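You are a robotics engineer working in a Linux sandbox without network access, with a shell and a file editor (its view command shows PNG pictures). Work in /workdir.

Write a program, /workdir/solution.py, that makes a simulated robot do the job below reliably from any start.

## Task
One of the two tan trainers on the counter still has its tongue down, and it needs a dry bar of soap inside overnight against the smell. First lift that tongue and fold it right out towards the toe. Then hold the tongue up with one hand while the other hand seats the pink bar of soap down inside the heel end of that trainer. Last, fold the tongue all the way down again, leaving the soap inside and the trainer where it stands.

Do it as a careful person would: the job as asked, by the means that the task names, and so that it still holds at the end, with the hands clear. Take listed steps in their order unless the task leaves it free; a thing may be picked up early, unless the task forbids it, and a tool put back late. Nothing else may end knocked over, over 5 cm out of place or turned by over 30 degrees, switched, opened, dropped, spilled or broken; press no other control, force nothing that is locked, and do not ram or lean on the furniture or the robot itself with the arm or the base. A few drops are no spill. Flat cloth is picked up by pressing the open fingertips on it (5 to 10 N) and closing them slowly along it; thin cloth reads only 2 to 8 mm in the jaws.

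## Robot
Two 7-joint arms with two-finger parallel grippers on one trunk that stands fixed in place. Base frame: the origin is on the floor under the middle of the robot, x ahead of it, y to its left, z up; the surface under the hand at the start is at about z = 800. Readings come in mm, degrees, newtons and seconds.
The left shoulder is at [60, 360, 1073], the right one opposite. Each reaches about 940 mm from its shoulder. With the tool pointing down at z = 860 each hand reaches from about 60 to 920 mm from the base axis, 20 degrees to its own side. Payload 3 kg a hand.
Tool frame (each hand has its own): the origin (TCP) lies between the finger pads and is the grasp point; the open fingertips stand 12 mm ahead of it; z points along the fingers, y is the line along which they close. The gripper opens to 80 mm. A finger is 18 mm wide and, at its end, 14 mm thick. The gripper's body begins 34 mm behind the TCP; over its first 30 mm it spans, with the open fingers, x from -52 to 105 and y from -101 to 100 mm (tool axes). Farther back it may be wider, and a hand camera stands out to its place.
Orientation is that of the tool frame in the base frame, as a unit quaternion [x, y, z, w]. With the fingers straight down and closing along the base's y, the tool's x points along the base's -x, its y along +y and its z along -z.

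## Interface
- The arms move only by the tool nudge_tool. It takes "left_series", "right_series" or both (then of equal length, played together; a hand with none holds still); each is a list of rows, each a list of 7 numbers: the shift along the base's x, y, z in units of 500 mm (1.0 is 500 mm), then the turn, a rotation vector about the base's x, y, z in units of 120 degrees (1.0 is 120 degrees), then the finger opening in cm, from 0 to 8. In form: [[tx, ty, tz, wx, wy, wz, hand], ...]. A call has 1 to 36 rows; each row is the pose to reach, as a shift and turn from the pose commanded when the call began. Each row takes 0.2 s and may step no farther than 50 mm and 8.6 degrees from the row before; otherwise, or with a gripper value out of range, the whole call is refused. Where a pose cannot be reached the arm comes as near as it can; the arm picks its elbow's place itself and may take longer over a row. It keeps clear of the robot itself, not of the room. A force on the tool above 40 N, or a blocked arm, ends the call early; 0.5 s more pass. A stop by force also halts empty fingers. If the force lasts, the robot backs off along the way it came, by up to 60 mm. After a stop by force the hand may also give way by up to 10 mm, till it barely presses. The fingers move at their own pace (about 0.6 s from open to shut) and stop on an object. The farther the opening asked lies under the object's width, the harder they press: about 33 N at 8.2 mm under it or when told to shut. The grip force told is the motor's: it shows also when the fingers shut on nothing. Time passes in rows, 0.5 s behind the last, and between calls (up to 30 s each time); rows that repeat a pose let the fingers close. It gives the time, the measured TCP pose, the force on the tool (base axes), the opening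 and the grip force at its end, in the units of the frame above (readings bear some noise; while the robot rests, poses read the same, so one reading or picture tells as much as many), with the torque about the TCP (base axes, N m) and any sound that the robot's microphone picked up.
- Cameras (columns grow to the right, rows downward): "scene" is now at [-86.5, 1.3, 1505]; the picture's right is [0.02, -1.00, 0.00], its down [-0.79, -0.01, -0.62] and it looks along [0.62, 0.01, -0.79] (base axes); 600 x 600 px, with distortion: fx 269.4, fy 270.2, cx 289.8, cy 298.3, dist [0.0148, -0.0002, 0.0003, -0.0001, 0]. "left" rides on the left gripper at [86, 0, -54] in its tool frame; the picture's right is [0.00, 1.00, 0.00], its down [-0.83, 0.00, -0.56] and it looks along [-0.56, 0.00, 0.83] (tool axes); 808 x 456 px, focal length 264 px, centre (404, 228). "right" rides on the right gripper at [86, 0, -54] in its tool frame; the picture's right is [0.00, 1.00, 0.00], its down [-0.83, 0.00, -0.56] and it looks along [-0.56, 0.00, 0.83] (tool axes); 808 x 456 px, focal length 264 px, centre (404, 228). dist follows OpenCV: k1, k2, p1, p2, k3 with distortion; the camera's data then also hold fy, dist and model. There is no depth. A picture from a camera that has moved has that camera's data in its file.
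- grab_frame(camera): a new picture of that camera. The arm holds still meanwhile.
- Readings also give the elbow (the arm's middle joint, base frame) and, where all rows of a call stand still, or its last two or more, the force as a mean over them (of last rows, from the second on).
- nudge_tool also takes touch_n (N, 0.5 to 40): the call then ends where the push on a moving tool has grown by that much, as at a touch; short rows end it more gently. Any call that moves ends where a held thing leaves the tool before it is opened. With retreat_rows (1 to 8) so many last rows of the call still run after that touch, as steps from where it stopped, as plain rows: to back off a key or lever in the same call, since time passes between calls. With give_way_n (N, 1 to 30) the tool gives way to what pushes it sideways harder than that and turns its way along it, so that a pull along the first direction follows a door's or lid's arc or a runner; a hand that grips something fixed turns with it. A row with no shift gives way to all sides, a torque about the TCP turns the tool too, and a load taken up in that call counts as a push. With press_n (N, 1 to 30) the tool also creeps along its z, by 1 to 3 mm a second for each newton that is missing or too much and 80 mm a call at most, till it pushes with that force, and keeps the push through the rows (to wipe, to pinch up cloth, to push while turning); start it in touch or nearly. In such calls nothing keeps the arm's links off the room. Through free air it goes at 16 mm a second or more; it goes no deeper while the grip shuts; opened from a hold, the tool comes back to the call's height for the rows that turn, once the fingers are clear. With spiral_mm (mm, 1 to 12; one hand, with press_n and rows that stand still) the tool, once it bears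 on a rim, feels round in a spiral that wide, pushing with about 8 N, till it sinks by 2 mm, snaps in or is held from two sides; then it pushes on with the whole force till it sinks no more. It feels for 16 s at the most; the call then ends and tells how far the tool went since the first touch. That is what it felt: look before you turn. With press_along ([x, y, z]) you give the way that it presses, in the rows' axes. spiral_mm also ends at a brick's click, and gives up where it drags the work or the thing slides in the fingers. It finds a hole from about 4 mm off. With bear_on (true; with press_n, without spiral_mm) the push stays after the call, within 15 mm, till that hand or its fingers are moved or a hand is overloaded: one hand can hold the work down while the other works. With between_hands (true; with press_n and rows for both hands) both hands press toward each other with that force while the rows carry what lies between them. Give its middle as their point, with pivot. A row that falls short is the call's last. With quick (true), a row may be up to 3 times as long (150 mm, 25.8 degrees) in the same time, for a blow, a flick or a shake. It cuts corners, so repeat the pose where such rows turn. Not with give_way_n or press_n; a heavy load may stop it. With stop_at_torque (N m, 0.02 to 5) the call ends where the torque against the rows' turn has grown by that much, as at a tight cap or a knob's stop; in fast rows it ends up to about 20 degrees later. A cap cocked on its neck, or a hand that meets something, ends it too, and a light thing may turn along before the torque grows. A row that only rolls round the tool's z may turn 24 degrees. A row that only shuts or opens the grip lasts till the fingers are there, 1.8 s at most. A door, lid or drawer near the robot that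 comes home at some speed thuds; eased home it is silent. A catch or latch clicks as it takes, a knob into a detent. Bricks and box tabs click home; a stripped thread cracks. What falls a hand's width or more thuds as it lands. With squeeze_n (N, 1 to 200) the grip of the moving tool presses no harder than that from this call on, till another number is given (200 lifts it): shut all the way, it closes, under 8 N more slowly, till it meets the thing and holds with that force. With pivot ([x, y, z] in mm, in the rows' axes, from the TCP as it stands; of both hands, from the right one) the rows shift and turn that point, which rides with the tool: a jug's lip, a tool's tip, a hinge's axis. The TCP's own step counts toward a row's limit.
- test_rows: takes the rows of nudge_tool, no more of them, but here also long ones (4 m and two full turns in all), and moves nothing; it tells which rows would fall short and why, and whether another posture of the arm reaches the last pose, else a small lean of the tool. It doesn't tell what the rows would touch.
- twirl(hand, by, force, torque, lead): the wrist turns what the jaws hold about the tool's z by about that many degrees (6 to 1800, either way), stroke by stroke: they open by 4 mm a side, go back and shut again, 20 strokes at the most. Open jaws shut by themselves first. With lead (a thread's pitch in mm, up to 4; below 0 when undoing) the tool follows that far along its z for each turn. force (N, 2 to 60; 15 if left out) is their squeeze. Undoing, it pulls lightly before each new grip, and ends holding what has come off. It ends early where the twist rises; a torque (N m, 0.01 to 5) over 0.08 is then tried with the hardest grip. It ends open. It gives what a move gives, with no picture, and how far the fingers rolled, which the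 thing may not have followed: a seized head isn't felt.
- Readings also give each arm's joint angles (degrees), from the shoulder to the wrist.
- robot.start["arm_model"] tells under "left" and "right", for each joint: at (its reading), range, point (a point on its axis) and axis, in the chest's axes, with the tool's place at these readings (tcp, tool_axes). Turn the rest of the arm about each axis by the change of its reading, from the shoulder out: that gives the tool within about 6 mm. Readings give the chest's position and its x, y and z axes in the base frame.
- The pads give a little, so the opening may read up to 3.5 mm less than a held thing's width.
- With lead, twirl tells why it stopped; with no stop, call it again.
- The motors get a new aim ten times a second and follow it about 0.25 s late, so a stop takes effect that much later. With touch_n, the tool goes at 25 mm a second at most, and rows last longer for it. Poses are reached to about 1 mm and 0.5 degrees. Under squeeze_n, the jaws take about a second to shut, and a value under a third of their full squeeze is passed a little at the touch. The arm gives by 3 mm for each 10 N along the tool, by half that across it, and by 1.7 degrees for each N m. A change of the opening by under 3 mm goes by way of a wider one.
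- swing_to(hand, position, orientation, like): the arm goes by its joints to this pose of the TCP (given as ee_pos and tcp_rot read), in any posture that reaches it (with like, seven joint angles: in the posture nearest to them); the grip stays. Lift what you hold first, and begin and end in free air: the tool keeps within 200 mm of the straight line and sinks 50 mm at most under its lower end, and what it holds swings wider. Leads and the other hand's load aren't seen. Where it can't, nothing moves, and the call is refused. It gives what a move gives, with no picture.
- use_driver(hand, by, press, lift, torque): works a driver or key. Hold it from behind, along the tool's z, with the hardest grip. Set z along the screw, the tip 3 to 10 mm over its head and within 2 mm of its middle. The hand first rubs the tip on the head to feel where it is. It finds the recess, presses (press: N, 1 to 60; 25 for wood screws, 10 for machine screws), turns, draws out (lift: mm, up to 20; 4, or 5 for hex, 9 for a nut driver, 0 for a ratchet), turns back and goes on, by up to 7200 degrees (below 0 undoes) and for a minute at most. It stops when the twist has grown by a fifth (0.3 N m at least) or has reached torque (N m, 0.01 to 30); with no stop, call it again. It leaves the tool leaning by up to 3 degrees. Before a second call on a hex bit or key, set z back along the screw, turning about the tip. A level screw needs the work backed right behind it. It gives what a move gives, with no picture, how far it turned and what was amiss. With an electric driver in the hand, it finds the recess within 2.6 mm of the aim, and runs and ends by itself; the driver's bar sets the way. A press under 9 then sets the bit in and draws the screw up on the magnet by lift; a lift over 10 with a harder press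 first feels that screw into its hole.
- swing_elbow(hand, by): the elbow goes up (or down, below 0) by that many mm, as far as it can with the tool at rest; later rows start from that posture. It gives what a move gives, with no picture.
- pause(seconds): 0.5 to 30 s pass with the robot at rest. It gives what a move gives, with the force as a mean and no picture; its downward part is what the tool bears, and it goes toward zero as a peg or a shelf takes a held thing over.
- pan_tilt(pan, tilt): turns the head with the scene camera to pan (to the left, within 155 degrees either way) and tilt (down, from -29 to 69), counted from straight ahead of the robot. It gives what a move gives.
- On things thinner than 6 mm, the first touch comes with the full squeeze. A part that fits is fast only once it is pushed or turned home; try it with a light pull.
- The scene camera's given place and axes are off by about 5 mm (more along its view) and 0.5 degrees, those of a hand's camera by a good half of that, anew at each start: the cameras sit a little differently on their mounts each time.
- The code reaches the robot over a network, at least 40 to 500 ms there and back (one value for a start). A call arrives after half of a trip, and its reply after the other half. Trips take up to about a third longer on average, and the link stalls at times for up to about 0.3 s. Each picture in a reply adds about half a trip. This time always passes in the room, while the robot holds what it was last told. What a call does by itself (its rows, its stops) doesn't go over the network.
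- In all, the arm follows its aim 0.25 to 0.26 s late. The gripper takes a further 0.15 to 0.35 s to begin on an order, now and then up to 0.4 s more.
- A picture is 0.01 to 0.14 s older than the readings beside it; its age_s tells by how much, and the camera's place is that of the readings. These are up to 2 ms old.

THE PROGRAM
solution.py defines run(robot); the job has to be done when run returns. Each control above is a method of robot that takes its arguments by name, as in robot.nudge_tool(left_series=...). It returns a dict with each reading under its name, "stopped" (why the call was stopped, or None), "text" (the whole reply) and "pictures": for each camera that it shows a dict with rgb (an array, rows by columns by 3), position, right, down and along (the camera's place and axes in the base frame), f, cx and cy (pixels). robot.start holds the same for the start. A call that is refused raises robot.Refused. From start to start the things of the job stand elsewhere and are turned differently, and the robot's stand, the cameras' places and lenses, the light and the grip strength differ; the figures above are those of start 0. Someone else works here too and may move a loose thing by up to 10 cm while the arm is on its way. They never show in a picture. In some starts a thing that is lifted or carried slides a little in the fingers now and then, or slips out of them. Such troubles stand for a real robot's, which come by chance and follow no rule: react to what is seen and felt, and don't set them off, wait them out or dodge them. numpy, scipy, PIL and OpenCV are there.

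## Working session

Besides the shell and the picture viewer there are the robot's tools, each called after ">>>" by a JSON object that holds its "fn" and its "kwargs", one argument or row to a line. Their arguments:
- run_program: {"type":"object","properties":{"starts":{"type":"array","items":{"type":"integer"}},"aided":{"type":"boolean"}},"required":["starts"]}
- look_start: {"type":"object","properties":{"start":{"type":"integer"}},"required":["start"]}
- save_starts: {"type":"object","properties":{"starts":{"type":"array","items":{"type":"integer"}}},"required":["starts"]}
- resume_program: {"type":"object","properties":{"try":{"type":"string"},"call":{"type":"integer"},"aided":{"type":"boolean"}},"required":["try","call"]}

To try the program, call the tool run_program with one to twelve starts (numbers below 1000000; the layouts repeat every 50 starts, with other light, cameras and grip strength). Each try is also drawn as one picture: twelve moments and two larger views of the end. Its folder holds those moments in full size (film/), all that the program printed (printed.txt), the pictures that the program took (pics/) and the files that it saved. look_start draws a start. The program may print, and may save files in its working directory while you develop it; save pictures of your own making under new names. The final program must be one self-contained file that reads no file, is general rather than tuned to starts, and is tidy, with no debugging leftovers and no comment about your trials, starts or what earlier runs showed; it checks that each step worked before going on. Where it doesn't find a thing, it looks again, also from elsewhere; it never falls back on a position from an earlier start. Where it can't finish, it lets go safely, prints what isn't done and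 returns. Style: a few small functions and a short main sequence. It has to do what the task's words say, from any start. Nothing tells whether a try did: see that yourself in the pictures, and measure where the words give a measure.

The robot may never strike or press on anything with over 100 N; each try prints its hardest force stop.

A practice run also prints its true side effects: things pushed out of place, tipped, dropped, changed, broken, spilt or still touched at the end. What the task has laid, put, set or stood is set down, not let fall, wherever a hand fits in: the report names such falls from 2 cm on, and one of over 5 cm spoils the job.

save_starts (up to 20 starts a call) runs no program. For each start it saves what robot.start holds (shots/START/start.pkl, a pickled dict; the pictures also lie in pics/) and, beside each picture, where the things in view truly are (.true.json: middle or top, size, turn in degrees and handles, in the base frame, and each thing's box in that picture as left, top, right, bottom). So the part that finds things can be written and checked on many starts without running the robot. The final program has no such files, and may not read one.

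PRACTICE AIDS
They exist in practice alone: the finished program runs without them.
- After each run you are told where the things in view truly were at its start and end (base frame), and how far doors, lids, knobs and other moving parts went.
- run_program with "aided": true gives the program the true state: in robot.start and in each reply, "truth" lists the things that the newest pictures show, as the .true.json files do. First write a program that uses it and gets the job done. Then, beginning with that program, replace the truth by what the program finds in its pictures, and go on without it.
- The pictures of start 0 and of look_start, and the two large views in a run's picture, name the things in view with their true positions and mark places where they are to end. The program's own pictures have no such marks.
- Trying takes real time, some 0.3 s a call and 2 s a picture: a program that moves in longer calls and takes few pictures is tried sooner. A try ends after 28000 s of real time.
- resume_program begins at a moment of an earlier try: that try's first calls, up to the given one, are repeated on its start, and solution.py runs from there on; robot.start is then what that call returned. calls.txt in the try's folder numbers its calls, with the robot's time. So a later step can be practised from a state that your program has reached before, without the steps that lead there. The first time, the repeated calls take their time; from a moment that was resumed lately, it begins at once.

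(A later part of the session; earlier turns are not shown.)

>>> {"fn": "run_program", "kwargs": {
  "starts": [302,323,342,335,349,303,331,308,314,320,327,346]
}}

```text
start 302: the program ran to its end; ended at 499 s after 257 calls; force stops 0; side effects: none; picture: runs/054_start302/film.png
truly, at the start (base frame, mm): right shoe tongue middle [602.0, 64.0, 904.0], turned to -0.0 degrees (shut 0.0, open 160.0); bar of soap middle [409.0, -176.0, 815.0], turned -67.0 degrees; inside of the right trainer top [595.0, 61.0, 836.0], turned 8.0 degrees; tile cleaner bottle trigger middle [797.0, -306.0, 1025.0], turned to -0.0 degrees (shut 0.0, open 20.0); dial middle [670.0, -350.0, 848.0], turned to 0.0 degrees (shut 0.0, open 355.0); shoelace middle [533.0, -191.0, 802.0]; sponge middle [700.0, -265.0, 816.0]; tile cleaner bottle middle [810.0, -340.0, 935.0], turned -70.0 degrees; kitchen timer middle [670.0, -350.0, 817.0], turned -100.0 degrees; shoelace middle [532.0, -336.0, 802.0]; toothbrush middle [638.0, 338.0, 863.0], turned 51.0 degrees; left shoe tongue middle [736.0, 214.0, 892.0], turned to 159.7 degrees (shut 0.0, open 160.0); left tan trainer middle [611.0, 192.0, 861.0], turned 10.0 degrees; yellow-green cloth middle [782.0, -108.0, 806.0]; bottle cap middle [854.0, 126.0, 1028.0], turned -140.0 degrees; clear plastic box middle [647.0, 336.0, 830.0], turned -78.0 degrees
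truly, at the end (base frame, mm): right shoe tongue middle [601.0, 66.0, 904.0], turned to -0.0 degrees (shut 0.0, open 160.0); bar of soap middle [522.0, 57.0, 850.0], turned 15.0 degrees; inside of the right trainer top [595.0, 62.0, 836.0], turned 9.0 degrees; dryer door middle [546.0, -606.0, 1022.0], turned to 0.0 degrees (shut 0.0, open 115.0); toothbrush middle [638.0, 338.0, 863.0], turned 51.0 degrees; shoelace middle [535.0, -338.0, 802.0]; clear plastic box middle [647.0, 336.0, 830.0], turned -78.0 degrees; clear lid middle [646.0, 341.0, 802.0], turned -78.0 degrees; left tan trainer middle [611.0, 192.0, 861.0], turned 10.0 degrees
truly, parts that move: right shoe tongue turns from 0 (shut) to 160 (open) degrees: -0 at the start, -0 to 158.6 on the way, -0 at the end; tile cleaner bottle trigger turns from 0 (shut) to 20 (open) degrees: -0 at the start, -0 to -0 on the way, -0 at the end; dial turns from 0 (shut) to 355 (open) degrees: 0 at the start, 0 to 0 on the way, 0 at the end; left shoe tongue turns from 0 (shut) to 160 (open) degrees: 159.7 at the start, 159.7 to 159.7 on the way, 159.7 at the end; dryer door turns from 0 (shut) to 115 (open) degrees: 0 at the start, 0 to 0 on the way, 0 at the end; spray switch turns from 0 (shut) to 22 (open) degrees: -0 at the start, -0 to -0 on the way, -0 at the end; dryer heat knob turns from 0 (shut) to 90 (open) degrees: 0 at the start, 0 to 0 on the way, 0 at the end
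Looking at the soap again: stopped in row 8 (left hand): the held thing left the tool; the commanded pose is now the measured one.
Looking at the soap again: stopped in row 7 (left hand): the held thing left the tool; the commanded pose is now the measured one.
Looking at the soap again: stopped in row 11 (left hand): the held thing left the tool; the commanded pose is now the measured one.
Done: the soap lies in the heel and the tongue is down.

start 323: the program ran to its end; ended at 292 s after 172 calls; force stops 1, the hardest at 40 N; side effects: none; picture: runs/054_start323/film.png
truly, at the start (base frame, mm): right shoe tongue middle [652.0, 64.0, 904.0], turned to -0.0 degrees (shut 0.0, open 160.0); bar of soap middle [472.0, -214.0, 815.0], turned 122.0 degrees; inside of the right trainer top [645.0, 61.0, 836.0], turned 8.0 degrees; toothbrush middle [688.0, 338.0, 863.0], turned 51.0 degrees; left shoe tongue middle [786.0, 214.0, 892.0], turned to 159.7 degrees (shut 0.0, open 160.0); left tan trainer middle [661.0, 192.0, 861.0], turned 10.0 degrees; clear plastic box middle [697.0, 336.0, 830.0], turned -78.0 degrees; clear lid middle [696.0, 341.0, 802.0], turned -78.0 degrees; bottle cap middle [904.0, 126.0, 1028.0], turned -140.0 degrees; right tan trainer middle [644.0, 63.0, 861.0], turned 8.0 degrees; tile cleaner bottle trigger middle [847.0, -306.0, 1025.0], turned to -0.0 degrees (shut 0.0, open 20.0); shoelace middle [583.0, -191.0, 802.0]; spray switch middle [799.0, 637.0, 1125.0], turned to -0.0 degrees (shut 0.0, open 22.0); bottle cap middle [992.0, 167.0, 1118.0], turned -125.0 degrees; spray head middle [819.0, 633.0, 1105.0], turned to 0.0 degrees (shut -25.0, open 30.0); shoe soap bottle middle [904.0, 126.0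, 916.0], turned -140.0 degrees
truly, at the end (base frame, mm): right shoe tongue middle [652.0, 65.0, 904.0], turned to -0.0 degrees (shut 0.0, open 160.0); bar of soap middle [565.0, 46.0, 851.0], turned -179.0 degrees; inside of the right trainer top [645.0, 61.0, 836.0], turned 9.0 degrees; dryer door middle [596.0, -606.0, 1022.0], turned to 0.0 degrees (shut 0.0, open 115.0); toothbrush middle [688.0, 338.0, 863.0], turned 51.0 degrees; shoelace middle [582.0, -336.0, 802.0]
truly, parts that move: right shoe tongue turns from 0 (shut) to 160 (open) degrees: -0 at the start, -0 to 159.4 on the way, -0 at the end; left shoe tongue turns from 0 (shut) to 160 (open) degrees: 159.7 at the start, 159.7 to 159.7 on the way, 159.7 at the end; tile cleaner bottle trigger turns from 0 (shut) to 20 (open) degrees: -0 at the start, -0 to -0 on the way, -0 at the end; spray switch turns from 0 (shut) to 22 (open) degrees: -0 at the start, -0 to -0 on the way, -0 at the end; spray head turns from -25 (shut) to 30 (open) degrees: 0 at the start, 0 to 0 on the way, 0 at the end; dryer door turns from 0 (shut) to 115 (open) degrees: 0 at the start, 0 to 0 on the way, 0 at the end; dial turns from 0 (shut) to 355 (open) degrees: 0 at the start, 0 to 0 on the way, 0 at the end
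Done: the soap lies in the heel and the tongue is down.

start 342: the program ran to its end; ended at 303 s after 176 calls; force stops 0; side effects: none; picture: runs/054_start342/film.png
truly, at the start (base frame, mm): right shoe tongue middle [652.0, 15.0, 904.0], turned to -0.0 degrees (shut 0.0, open 160.0); bar of soap middle [468.0, -209.0, 815.0], turned 129.0 degrees; inside of the right trainer top [645.0, 11.0, 836.0], turned 8.0 degrees; left shoe tongue middle [786.0, 164.0, 892.0], turned to 159.7 degrees (shut 0.0, open 160.0); toothbrush middle [688.0, 288.0, 863.0], turned 51.0 degrees; bottle cap middle [904.0, 76.0, 1028.0], turned -140.0 degrees; tile cleaner bottle trigger middle [847.0, -356.0, 1025.0], turned to -0.0 degrees (shut 0.0, open 20.0); shoelace middle [583.0, -241.0, 802.0]; left tan trainer middle [661.0, 142.0, 861.0], turned 10.0 degrees; clear plastic box middle [697.0, 287.0, 830.0], turned -78.0 degrees; bottle cap middle [992.0, 117.0, 1118.0], turned -125.0 degrees; shoelace middle [582.0, -385.0, 802.0]; dial middle [720.0, -400.0, 848.0], turned to 0.0 degrees (shut 0.0, open 355.0); clear lid middle [696.0, 291.0, 802.0], turned -78.0 degrees; sponge middle [750.0, -315.0, 816.0]; kitchen timer middle [720.0, -400.0, 817.0], turned -100.0 degrees
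truly, at the end (base frame, mm): right shoe tongue middle [651.0, 15.0, 904.0], turned to -0.0 degrees (shut 0.0, open 160.0); bar of soap middle [562.0, -4.0, 851.0], turned 179.0 degrees; inside of the right trainer top [644.0, 12.0, 836.0], turned 9.0 degrees; dryer door middle [596.0, -656.0, 1022.0], turned to 0.0 degrees (shut 0.0, open 115.0); shoelace middle [582.0, -385.0, 802.0]; dark grey rag middle [539.0, 665.0, 807.0]; toothbrush middle [688.0, 288.0, 863.0], turned 51.0 degrees
truly, parts that move: right shoe tongue turns from 0 (shut) to 160 (open) degrees: -0 at the start, -0 to 159.6 on the way, -0 at the end; left shoe tongue turns from 0 (shut) to 160 (open) degrees: 159.7 at the start, 159.7 to 159.7 on the way, 159.7 at the end; tile cleaner bottle trigger turns from 0 (shut) to 20 (open) degrees: -0 at the start, -0 to -0 on the way, -0 at the end; dial turns from 0 (shut) to 355 (open) degrees: 0 at the start, 0 to 0 on the way, 0 at the end; dryer door turns from 0 (shut) to 115 (open) degrees: 0 at the start, 0 to 0 on the way, 0 at the end
Done: the soap lies in the heel and the tongue is down.

start 335: the program ran to its end; ended at 286 s after 177 calls; force stops 0; side effects: none; picture: runs/054_start335/film.png
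truly, at the start (base frame, mm): right shoe tongue middle [602.0, 114.0, 904.0], turned to -0.0 degrees (shut 0.0, open 160.0); bar of soap middle [558.0, -26.0, 815.0], turned 14.0 degrees; inside of the right trainer top [595.0, 111.0, 836.0], turned 8.0 degrees; tile cleaner bottle trigger middle [797.0, -256.0, 1025.0], turned to -0.0 degrees (shut 0.0, open 20.0); toothbrush middle [638.0, 388.0, 863.0], turned 51.0 degrees; left tan trainer middle [611.0, 242.0, 861.0], turned 10.0 degrees; left shoe tongue middle [736.0, 264.0, 892.0], turned to 159.7 degrees (shut 0.0, open 160.0); clear plastic box middle [647.0, 386.0, 830.0], turned -78.0 degrees; right tan trainer middle [594.0, 113.0, 861.0], turned 8.0 degrees; clear lid middle [646.0, 391.0, 802.0], turned -78.0 degrees; bottle cap middle [854.0, 176.0, 1028.0], turned -140.0 degrees; dial middle [670.0, -300.0, 848.0], turned to 0.0 degrees (shut 0.0, open 355.0); shoelace middle [533.0, -141.0, 802.0]; sponge middle [700.0, -215.0, 816.0]; tile cleaner bottle middle [810.0, -290.0, 935.0], turned -70.0 degrees; kitchen timer middle [670.0, -300.0, 817.0], turned -100.0 degrees
truly, at the end (base frame, mm): right shoe tongue middle [600.0, 110.0, 904.0], turned to -0.0 degrees (shut 0.0, open 160.0); bar of soap middle [524.0, 95.0, 850.0], turned -1.0 degrees; inside of the right trainer top [594.0, 106.0, 836.0], turned 9.0 degrees; dryer door middle [546.0, -556.0, 1022.0], turned to 0.0 degrees (shut 0.0, open 115.0); toothbrush middle [638.0, 388.0, 863.0], turned 51.0 degrees; clear plastic box middle [647.0, 386.0, 830.0], turned -78.0 degrees; left tan trainer middle [611.0, 242.0, 861.0], turned 10.0 degrees; shoelace middle [532.0, -286.0, 802.0]; clear lid middle [646.0, 391.0, 802.0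], turned -78.0 degrees; dryer heat knob middle [546.0, -625.0, 836.0], turned to 0.0 degrees (shut 0.0, open 90.0)
truly, parts that move: right shoe tongue turns from 0 (shut) to 160 (open) degrees: -0 at the start, -0 to 157.3 on the way, -0 at the end; tile cleaner bottle trigger turns from 0 (shut) to 20 (open) degrees: -0 at the start, -0 to -0 on the way, -0 at the end; left shoe tongue turns from 0 (shut) to 160 (open) degrees: 159.7 at the start, 159.7 to 159.7 on the way, 159.7 at the end; dial turns from 0 (shut) to 355 (open) degrees: 0 at the start, 0 to 0 on the way, 0 at the end; dryer door turns from 0 (shut) to 115 (open) degrees: 0 at the start, 0 to 0 on the way, 0 at the end; dryer heat knob turns from 0 (shut) to 90 (open) degrees: 0 at the start, 0 to 0 on the way, 0 at the end
Done: the soap lies in the heel and the tongue is down.

start 349: the program ran to its end; ended at 412 s after 228 calls; force stops 0; side effects: none; picture: runs/054_start349/film.png
truly, at the start (base frame, mm): right shoe tongue middle [541.0, 24.0, 904.0], turned to -0.0 degrees (shut 0.0, open 160.0); bar of soap middle [399.0, -162.0, 815.0], turned 88.0 degrees; inside of the right trainer top [534.0, 21.0, 836.0], turned 4.0 degrees; toothbrush middle [688.0, 338.0, 863.0], turned 51.0 degrees; left shoe tongue middle [786.0, 214.0, 892.0], turned to 159.7 degrees (shut 0.0, open 160.0); bottle cap middle [904.0, 126.0, 1028.0], turned -140.0 degrees; left tan trainer middle [661.0, 192.0, 861.0], turned 10.0 degrees; shoelace middle [583.0, -191.0, 802.0]; dryer door middle [596.0, -606.0, 1022.0], turned to 0.0 degrees (shut 0.0, open 115.0); shoelace middle [582.0, -336.0, 802.0]; clear plastic box middle [697.0, 336.0, 830.0], turned -78.0 degrees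; tile cleaner bottle trigger middle [847.0, -306.0, 1025.0], turned to -0.0 degrees (shut 0.0, open 20.0); spray switch middle [799.0, 637.0, 1125.0], turned to -0.0 degrees (shut 0.0, open 22.0); bottle cap middle [992.0, 167.0, 1118.0], turned -125.0 degrees; dial middle [720.0, -350.0, 848.0], turned to 0.0 degrees (shut 0.0, open 355.0); clear lid middle [696.0, 341.0, 802.0], turned -78.0 degrees
truly, at the end (base frame, mm): right shoe tongue middle [540.0, 24.0, 904.0], turned to -0.0 degrees (shut 0.0, open 160.0); bar of soap middle [457.0, 20.0, 851.0], turned -167.0 degrees; inside of the right trainer top [534.0, 21.0, 836.0], turned 4.0 degrees; dryer door middle [596.0, -606.0, 1022.0], turned to 0.0 degrees (shut 0.0, open 115.0); toothbrush middle [688.0, 338.0, 863.0], turned 51.0 degrees; shoelace middle [582.0, -336.0, 802.0]
truly, parts that move: right shoe tongue turns from 0 (shut) to 160 (open) degrees: -0 at the start, -0 to 159.2 on the way, -0 at the end; left shoe tongue turns from 0 (shut) to 160 (open) degrees: 159.7 at the start, 159.7 to 159.7 on the way, 159.7 at the end; dryer door turns from 0 (shut) to 115 (open) degrees: 0 at the start, 0 to 0 on the way, 0 at the end; tile cleaner bottle trigger turns from 0 (shut) to 20 (open) degrees: -0 at the start, -0 to -0 on the way, -0 at the end; spray switch turns from 0 (shut) to 22 (open) degrees: -0 at the start, -0 to -0 on the way, -0 at the end; dial turns from 0 (shut) to 355 (open) degrees: 0 at the start, 0 to 0 on the way, 0 at the end
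Looking at the soap again: stopped in row 8 (left hand): the held thing left the tool; the commanded pose is now the measured one.
Looking at the soap again: stopped in row 10 (left hand): the held thing left the tool; the commanded pose is now the measured one.
Done: the soap lies in the heel and the tongue is down.

start 303: the program ran to its end; ended at 304 s after 156 calls; force stops 0; side effects: none; picture: runs/054_start303/film.png
truly, at the start (base frame, mm): right shoe tongue middle [652.0, 64.0, 904.0], turned to -0.0 degrees (shut 0.0, open 160.0); bar of soap middle [480.0, -172.0, 815.0], turned -98.0 degrees; inside of the right trainer top [645.0, 61.0, 836.0], turned 8.0 degrees; shoelace middle [583.0, -191.0, 802.0]; left tan trainer middle [661.0, 192.0, 861.0], turned 10.0 degrees; tile cleaner bottle trigger middle [847.0, -306.0, 1025.0], turned to -0.0 degrees (shut 0.0, open 20.0); shoelace middle [582.0, -336.0, 802.0]; right tan trainer middle [644.0, 63.0, 861.0], turned 8.0 degrees; toothbrush middle [688.0, 338.0, 863.0], turned 51.0 degrees; left shoe tongue middle [786.0, 214.0, 892.0], turned to 159.7 degrees (shut 0.0, open 160.0); dial middle [720.0, -350.0, 848.0], turned to 0.0 degrees (shut 0.0, open 355.0); clear plastic box middle [697.0, 336.0, 830.0], turned -78.0 degrees
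truly, at the end (base frame, mm): right shoe tongue middle [651.0, 66.0, 904.0], turned to -0.0 degrees (shut 0.0, open 160.0); bar of soap middle [567.0, 48.0, 851.0], turned -178.0 degrees; inside of the right trainer top [645.0, 62.0, 836.0], turned 9.0 degrees; dryer door middle [596.0, -606.0, 1022.0], turned to 0.0 degrees (shut 0.0, open 115.0); toothbrush middle [688.0, 338.0, 863.0], turned 51.0 degrees; shoelace middle [582.0, -336.0, 802.0]
truly, parts that move: right shoe tongue turns from 0 (shut) to 160 (open) degrees: -0 at the start, -0 to 159.1 on the way, -0 at the end; tile cleaner bottle trigger turns from 0 (shut) to 20 (open) degrees: -0 at the start, -0 to -0 on the way, -0 at the end; left shoe tongue turns from 0 (shut) to 160 (open) degrees: 159.7 at the start, 159.7 to 159.7 on the way, 159.7 at the end; dial turns from 0 (shut) to 355 (open) degrees: 0 at the start, 0 to 0 on the way, 0 at the end; dryer door turns from 0 (shut) to 115 (open) degrees: 0 at the start, 0 to 0 on the way, 0 at the end
Done: the soap lies in the heel and the tongue is down.

start 331: the program ran to its end; ended at 354 s after 165 calls; force stops 0; side effects: none; picture: runs/054_start331/film.png
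truly, at the start (base frame, mm): right shoe tongue middle [702.0, 14.0, 904.0], turned to -0.0 degrees (shut 0.0, open 160.0); bar of soap middle [458.0, -180.0, 815.0], turned -100.0 degrees; inside of the right trainer top [695.0, 11.0, 836.0], turned 8.0 degrees; left tan trainer middle [711.0, 142.0, 861.0], turned 10.0 degrees; toothbrush middle [738.0, 288.0, 863.0], turned 51.0 degrees; tile cleaner bottle trigger middle [897.0, -356.0, 1025.0], turned to -0.0 degrees (shut 0.0, open 20.0); left shoe tongue middle [836.0, 164.0, 892.0], turned to 159.7 degrees (shut 0.0, open 160.0); right tan trainer middle [694.0, 13.0, 861.0], turned 8.0 degrees; clear plastic box middle [747.0, 286.0, 830.0], turned -78.0 degrees; clear lid middle [746.0, 291.0, 802.0], turned -78.0 degrees; bottle cap middle [954.0, 76.0, 1028.0], turned -140.0 degrees; shoelace middle [633.0, -241.0, 802.0]; dial middle [770.0, -400.0, 848.0], turned to 0.0 degrees (shut 0.0, open 355.0); dryer door middle [645.0, -656.0, 1022.0], turned to 0.0 degrees (shut 0.0, open 115.0); shoelace middle [632.0, -386.0, 802.0]
truly, at the end (base frame, mm): right shoe tongue middle [703.0, 14.0, 904.0], turned to -0.0 degrees (shut 0.0, open 160.0); bar of soap middle [615.0, -4.0, 851.0], turned -180.0 degrees; inside of the right trainer top [697.0, 11.0, 836.0], turned 8.0 degrees; dryer door middle [645.0, -656.0, 1022.0], turned to 0.0 degrees (shut 0.0, open 115.0)
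truly, parts that move: right shoe tongue turns from 0 (shut) to 160 (open) degrees: -0 at the start, -0 to 160 on the way, -0 at the end; tile cleaner bottle trigger turns from 0 (shut) to 20 (open) degrees: -0 at the start, -0 to -0 on the way, -0 at the end; left shoe tongue turns from 0 (shut) to 160 (open) degrees: 159.7 at the start, 159.7 to 159.7 on the way, 159.7 at the end; dial turns from 0 (shut) to 355 (open) degrees: 0 at the start, 0 to 0 on the way, 0 at the end; dryer door turns from 0 (shut) to 115 (open) degrees: 0 at the start, 0 to 0 on the way, 0 at the end
Done: the soap lies in the heel and the tongue is down.

start 308: the program ran to its end; ended at 268 s after 155 calls; force stops 0; side effects: none; picture: runs/054_start308/film.png
truly, at the start (base frame, mm): right shoe tongue middle [652.0, 64.0, 904.0], turned to -0.0 degrees (shut 0.0, open 160.0); bar of soap middle [450.0, -211.0, 815.0], turned -104.0 degrees; inside of the right trainer top [645.0, 61.0, 836.0], turned 8.0 degrees; left tan trainer middle [661.0, 192.0, 861.0], turned 10.0 degrees; shoelace middle [583.0, -191.0, 802.0]; left shoe tongue middle [786.0, 214.0, 892.0], turned to 159.7 degrees (shut 0.0, open 160.0); toothbrush middle [688.0, 338.0, 863.0], turned 51.0 degrees; shoelace middle [582.0, -336.0, 802.0]; right tan trainer middle [644.0, 63.0, 861.0], turned 8.0 degrees; bottle cap middle [904.0, 126.0, 1028.0], turned -140.0 degrees; tile cleaner bottle trigger middle [847.0, -306.0, 1025.0], turned to -0.0 degrees (shut 0.0, open 20.0); clear plastic box middle [697.0, 336.0, 830.0], turned -78.0 degrees; dial middle [720.0, -350.0, 848.0], turned to 0.0 degrees (shut 0.0, open 355.0); clear lid middle [696.0, 341.0, 802.0], turned -78.0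 degrees; sponge middle [750.0, -265.0, 816.0]; kitchen timer middle [720.0, -350.0, 817.0], turned -100.0 degrees
truly, at the end (base frame, mm): right shoe tongue middle [647.0, 62.0, 904.0], turned to -0.0 degrees (shut 0.0, open 160.0); bar of soap middle [561.0, 46.0, 851.0], turned 179.0 degrees; inside of the right trainer top [640.0, 59.0, 836.0], turned 7.0 degrees; dryer door middle [596.0, -606.0, 1022.0], turned to 0.0 degrees (shut 0.0, open 115.0); toothbrush middle [688.0, 338.0, 863.0], turned 51.0 degrees; shoelace middle [582.0, -336.0, 802.0]
truly, parts that move: right shoe tongue turns from 0 (shut) to 160 (open) degrees: -0 at the start, -0 to 159.6 on the way, -0 at the end; left shoe tongue turns from 0 (shut) to 160 (open) degrees: 159.7 at the start, 159.7 to 159.7 on the way, 159.7 at the end; tile cleaner bottle trigger turns from 0 (shut) to 20 (open) degrees: -0 at the start, -0 to -0 on the way, -0 at the end; dial turns from 0 (shut) to 355 (open) degrees: 0 at the start, 0 to 0 on the way, 0 at the end; dryer door turns from 0 (shut) to 115 (open) degrees: 0 at the start, 0 to 0 on the way, 0 at the end
Done: the soap lies in the heel and the tongue is down.

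start 314: the program ran to its end; ended at 329 s after 155 calls; force stops 0; side effects: none; picture: runs/054_start314/film.png
truly, at the start (base frame, mm): right shoe tongue middle [702.0, 64.0, 904.0], turned to -0.0 degrees (shut 0.0, open 160.0); bar of soap middle [444.0, -172.0, 815.0], turned 135.0 degrees; inside of the right trainer top [695.0, 61.0, 836.0], turned 8.0 degrees; shoelace middle [633.0, -191.0, 802.0]; tile cleaner bottle trigger middle [897.0, -306.0, 1025.0], turned to -0.0 degrees (shut 0.0, open 20.0); shoelace middle [632.0, -336.0, 802.0]; dial middle [770.0, -350.0, 848.0], turned to 0.0 degrees (shut 0.0, open 355.0); toothbrush middle [738.0, 338.0, 863.0], turned 51.0 degrees; left shoe tongue middle [836.0, 214.0, 892.0], turned to 159.7 degrees (shut 0.0, open 160.0); bottle cap middle [954.0, 126.0, 1028.0], turned -140.0 degrees; left tan trainer middle [711.0, 192.0, 861.0], turned 10.0 degrees; sponge middle [800.0, -265.0, 816.0]; kitchen timer middle [770.0, -350.0, 817.0], turned -100.0 degrees; dryer door middle [646.0, -606.0, 1022.0], turned to 0.0 degrees (shut 0.0, open 115.0); clear plastic box middle [747.0, 336.0, 830.0], turned -78.0 degrees; bottle cap middle [1042.0, 167.0, 1118.0], turned -125.0 degrees
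truly, at the end (base frame, mm): right shoe tongue middle [700.0, 64.0, 904.0], turned to -0.0 degrees (shut 0.0, open 160.0); bar of soap middle [615.0, 46.0, 851.0], turned -178.0 degrees; inside of the right trainer top [694.0, 61.0, 836.0], turned 9.0 degrees; dryer door middle [646.0, -606.0, 1022.0], turned to 0.0 degrees (shut 0.0, open 115.0)
truly, parts that move: right shoe tongue turns from 0 (shut) to 160 (open) degrees: -0 at the start, -0 to 159.3 on the way, -0 at the end; tile cleaner bottle trigger turns from 0 (shut) to 20 (open) degrees: -0 at the start, -0 to -0 on the way, -0 at the end; dial turns from 0 (shut) to 355 (open) degrees: 0 at the start, 0 to 0 on the way, 0 at the end; left shoe tongue turns from 0 (shut) to 160 (open) degrees: 159.7 at the start, 159.7 to 159.7 on the way, 159.7 at the end; dryer door turns from 0 (shut) to 115 (open) degrees: 0 at the start, 0 to 0 on the way, 0 at the end
Done: the soap lies in the heel and the tongue is down.

start 320: the program ran to its end; ended at 301 s after 155 calls; force stops 0; side effects: none; picture: runs/054_start320/film.png
truly, at the start (base frame, mm): right shoe tongue middle [702.0, 64.0, 904.0], turned to -0.0 degrees (shut 0.0, open 160.0); bar of soap middle [489.0, -174.0, 815.0], turned 7.0 degrees; inside of the right trainer top [695.0, 61.0, 836.0], turned 8.0 degrees; toothbrush middle [738.0, 338.0, 863.0], turned 51.0 degrees; shoelace middle [633.0, -191.0, 802.0]; left tan trainer middle [711.0, 192.0, 861.0], turned 10.0 degrees; clear plastic box middle [747.0, 336.0, 830.0], turned -78.0 degrees; left shoe tongue middle [836.0, 214.0, 892.0], turned to 159.7 degrees (shut 0.0, open 160.0); clear lid middle [746.0, 341.0, 802.0], turned -78.0 degrees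; shoelace middle [632.0, -336.0, 802.0]; right tan trainer middle [694.0, 63.0, 861.0], turned 8.0 degrees; bottle cap middle [954.0, 126.0, 1028.0], turned -140.0 degrees; dial middle [770.0, -350.0, 848.0], turned to 0.0 degrees (shut 0.0, open 355.0); tile cleaner bottle trigger middle [897.0, -306.0, 1025.0], turned to -0.0 degrees (shut 0.0, open 20.0); spray head middle [869.0, 633.0, 1105.0], turned to 0.0 degrees (shut -25.0, open 30.0)
truly, at the end (base frame, mm): right shoe tongue middle [701.0, 66.0, 904.0], turned to -0.0 degrees (shut 0.0, open 160.0); bar of soap middle [615.0, 54.0, 851.0], turned 0.0 degrees; inside of the right trainer top [694.0, 63.0, 836.0], turned 6.0 degrees; dryer door middle [646.0, -606.0, 1022.0], turned to 0.0 degrees (shut 0.0, open 115.0)
truly, parts that move: right shoe tongue turns from 0 (shut) to 160 (open) degrees: -0 at the start, -0 to 159.9 on the way, -0 at the end; left shoe tongue turns from 0 (shut) to 160 (open) degrees: 159.7 at the start, 159.7 to 159.7 on the way, 159.7 at the end; dial turns from 0 (shut) to 355 (open) degrees: 0 at the start, 0 to 0 on the way, 0 at the end; tile cleaner bottle trigger turns from 0 (shut) to 20 (open) degrees: -0 at the start, -0 to -0 on the way, -0 at the end; spray head turns from -25 (shut) to 30 (open) degrees: 0 at the start, 0 to 0 on the way, 0 at the end; dryer door turns from 0 (shut) to 115 (open) degrees: 0 at the start, 0 to 0 on the way, 0 at the end
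Done: the soap lies in the heel and the tongue is down.

start 327: the program ran to its end; ended at 340 s after 177 calls; force stops 0; side effects: none; picture: runs/054_start327/film.png
truly, at the start (base frame, mm): right shoe tongue middle [602.0, 64.0, 904.0], turned to -0.0 degrees (shut 0.0, open 160.0); bar of soap middle [372.0, -92.0, 815.0], turned 157.0 degrees; inside of the right trainer top [595.0, 61.0, 836.0], turned 8.0 degrees; shoelace middle [533.0, -191.0, 802.0]; toothbrush middle [638.0, 338.0, 863.0], turned 51.0 degrees; tile cleaner bottle trigger middle [797.0, -306.0, 1025.0], turned to -0.0 degrees (shut 0.0, open 20.0); left shoe tongue middle [736.0, 214.0, 892.0], turned to 159.7 degrees (shut 0.0, open 160.0); left tan trainer middle [611.0, 192.0, 861.0], turned 10.0 degrees; right tan trainer middle [594.0, 63.0, 861.0], turned 8.0 degrees; clear plastic box middle [647.0, 336.0, 830.0], turned -78.0 degrees; sponge middle [700.0, -265.0, 816.0]; bottle cap middle [854.0, 126.0, 1028.0], turned -140.0 degrees; dial middle [670.0, -350.0, 848.0], turned to 0.0 degrees (shut 0.0, open 355.0); shoelace middle [532.0, -336.0, 802.0]; clear lid middle [646.0, 341.0, 802.0], turned -78.0 degrees; kitchen timer middle [670.0, -350.0, 817.0], turned -100.0 degrees
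truly, at the end (base frame, mm): right shoe tongue middle [599.0, 66.0, 904.0], turned to -0.0 degrees (shut 0.0, open 160.0); bar of soap middle [510.0, 48.0, 851.0], turned -179.0 degrees; inside of the right trainer top [592.0, 62.0, 836.0], turned 8.0 degrees; dryer door middle [546.0, -606.0, 1022.0], turned to 0.0 degrees (shut 0.0, open 115.0); toothbrush middle [638.0, 338.0, 863.0], turned 51.0 degrees; shoelace middle [532.0, -336.0, 802.0]; clear plastic box middle [647.0, 336.0, 830.0], turned -78.0 degrees; clear lid middle [646.0, 341.0, 802.0], turned -78.0 degrees; left tan trainer middle [611.0, 192.0, 861.0], turned 10.0 degrees
truly, parts that move: right shoe tongue turns from 0 (shut) to 160 (open) degrees: -0 at the start, -0 to 159.2 on the way, -0 at the end; tile cleaner bottle trigger turns from 0 (shut) to 20 (open) degrees: -0 at the start, -0 to -0 on the way, -0 at the end; left shoe tongue turns from 0 (shut) to 160 (open) degrees: 159.7 at the start, 159.7 to 159.7 on the way, 159.7 at the end; dial turns from 0 (shut) to 355 (open) degrees: 0 at the start, 0 to 0 on the way, 0 at the end; dryer door turns from 0 (shut) to 115 (open) degrees: 0 at the start, 0 to 0 on the way, 0 at the end; spray switch turns from 0 (shut) to 22 (open) degrees: -0 at the start, -0 to -0 on the way, -0 at the end
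Looking at the soap again: stopped in row 17 (left hand): the held thing left the tool; the commanded pose is now the measured one.
Done: the soap lies in the heel and the tongue is down.

start 346: the program ran to its end; ended at 282 s after 159 calls; force stops 0; side effects: none; picture: runs/054_start346/film.png
truly, at the start (base frame, mm): right shoe tongue middle [702.0, 65.0, 904.0], turned to -0.0 degrees (shut 0.0, open 160.0); bar of soap middle [513.0, -94.0, 815.0], turned 18.0 degrees; inside of the right trainer top [695.0, 61.0, 836.0], turned 8.0 degrees; toothbrush middle [738.0, 338.0, 863.0], turned 51.0 degrees; shoelace middle [633.0, -191.0, 802.0]; shoelace middle [632.0, -335.0, 802.0]; clear plastic box middle [747.0, 337.0, 830.0], turned -78.0 degrees; spray switch middle [849.0, 637.0, 1125.0], turned to -0.0 degrees (shut 0.0, open 22.0); left tan trainer middle [711.0, 192.0, 861.0], turned 10.0 degrees; left shoe tongue middle [836.0, 214.0, 892.0], turned to 159.7 degrees (shut 0.0, open 160.0); spray head middle [869.0, 633.0, 1105.0], turned to 0.0 degrees (shut -25.0, open 30.0); clear lid middle [746.0, 341.0, 802.0], turned -78.0 degrees; dial middle [770.0, -350.0, 848.0], turned to 0.0 degrees (shut 0.0, open 355.0); bottle cap middle [954.0, 126.0, 1028.0], turned -140.0 degrees; dryer door middle [646.0, -606.0, 1022.0], turned to 0.0 degrees (shut 0.0, open 115.0); tile cleaner bottle trigger middle [897.0, -306.0, 1025.0], turned to -0.0 degrees (shut 0.0, open 20.0)
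truly, at the end (base frame, mm): right shoe tongue middle [704.0, 65.0, 904.0], turned to -0.0 degrees (shut 0.0, open 160.0); bar of soap middle [626.0, 52.0, 850.0], turned -1.0 degrees; inside of the right trainer top [698.0, 62.0, 836.0], turned 8.0 degrees; dryer door middle [646.0, -606.0, 1022.0], turned to 0.0 degrees (shut 0.0, open 115.0)
truly, parts that move: right shoe tongue turns from 0 (shut) to 160 (open) degrees: -0 at the start, -0 to 159.2 on the way, -0 at the end; spray switch turns from 0 (shut) to 22 (open) degrees: -0 at the start, -0 to -0 on the way, -0 at the end; left shoe tongue turns from 0 (shut) to 160 (open) degrees: 159.7 at the start, 159.7 to 159.7 on the way, 159.7 at the end; spray head turns from -25 (shut) to 30 (open) degrees: 0 at the start, 0 to 0 on the way, 0 at the end; dial turns from 0 (shut) to 355 (open) degrees: 0 at the start, 0 to 0 on the way, 0 at the end; dryer door turns from 0 (shut) to 115 (open) degrees: 0 at the start, 0 to 0 on the way, 0 at the end; tile cleaner bottle trigger turns from 0 (shut) to 20 (open) degrees: -0 at the start, -0 to -0 on the way, -0 at the end
Done: the soap lies in the heel and the tongue is down.
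```

View /workdir/runs/054_start302/film.png

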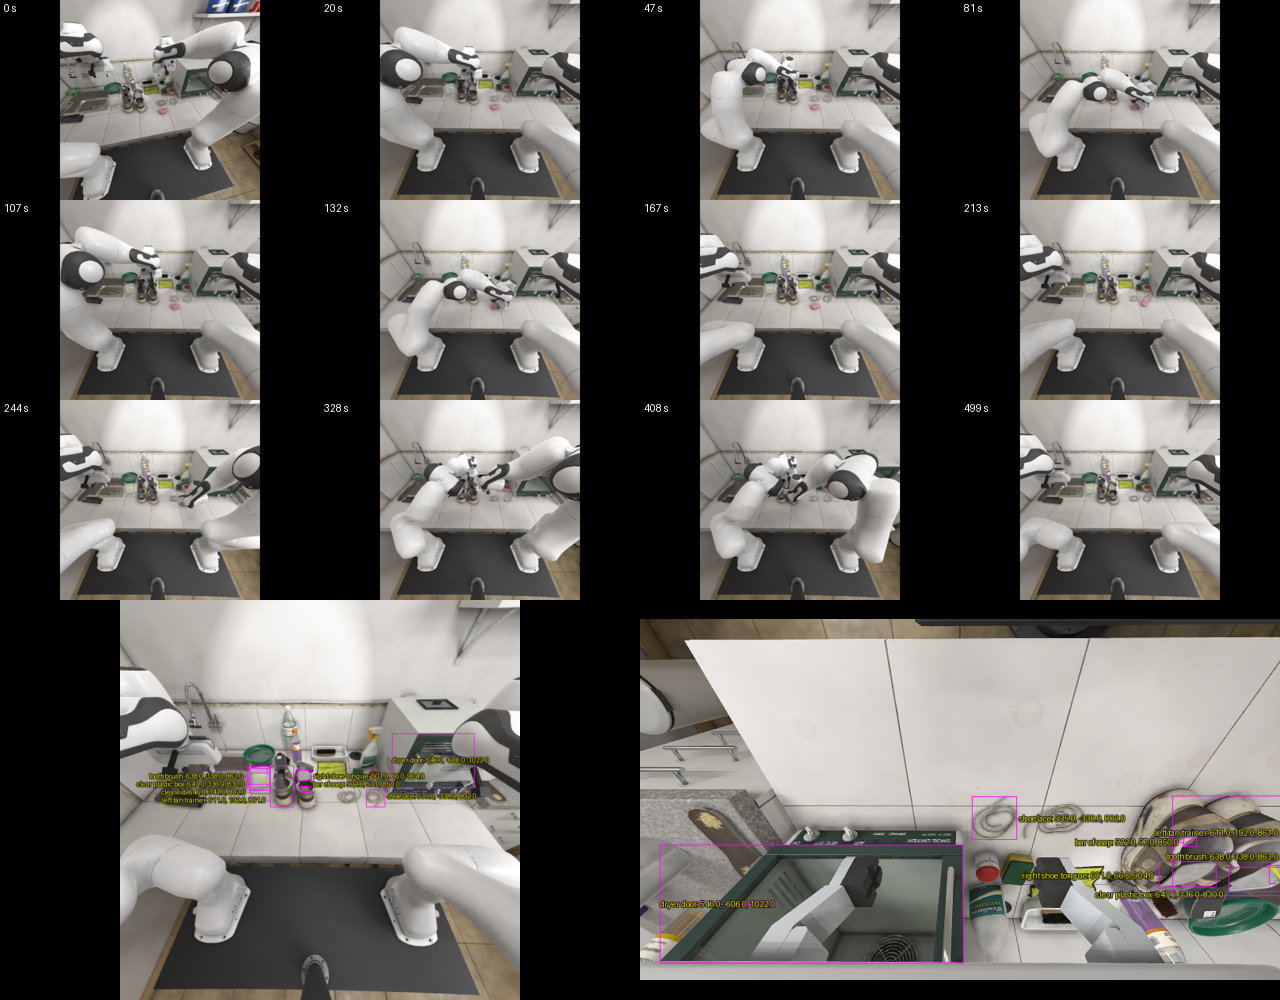

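```bash
cd /workdir; ls runs/054_start323 runs/054_start323/film | head -30; grep -il "passed its limit" -r runs/054_start323 | head; python - <<'E'
import json,glob
fs=sorted(glob.glob('/workdir/runs/054_start323/pics/*.json'))
print([f.split('/')[-1][:-5] for f in fs if 'true' not in f])
E
```

```text
runs/054_start323:
calls.txt
film
film.png
pics
printed.txt
solution.py

runs/054_start323/film:
00_0s.png
01_18s.png
02_41s.png
03_56s.png
04_74s.png
05_87s.png
06_115s.png
07_138s.png
08_174s.png
09_209s.png
10_261s.png
11_292s.png
['000_left', '000_right', '000_scene', '009_scene', '011_left', '033_left', '036_left', '037_left', '044_scene', '046_scene', '048_right', '065_scene', '069_left', '080_left', '081_right', '095_left', '105_right', '168_left', '169_left', '171_left', '189_left', '199_left', '200_left']
```

```bash
cd /workdir && cat > dev/last.py <<'E'
import sys,glob,cv2,numpy as np
run=sys.argv[1]; ims=[]
for d in sorted(glob.glob(f'/workdir/runs/{run}_start*')):
    f=sorted(glob.glob(d+'/pics/*_left.png'))[-1]
    im=cv2.imread(f)[60:420,284:524].copy()
    cv2.putText(im,d.split('start')[1],(4,18),0,.6,(0,255,255),2); ims.append(im)
while len(ims)%6: ims.append(ims[0]*0)
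cv2.imwrite('/tmp/last.png',np.vstack([np.hstack(ims[i:i+6]) for i in range(0,len(ims),6)]))
E
python dev/last.py 054
```

```text
(no output)
```

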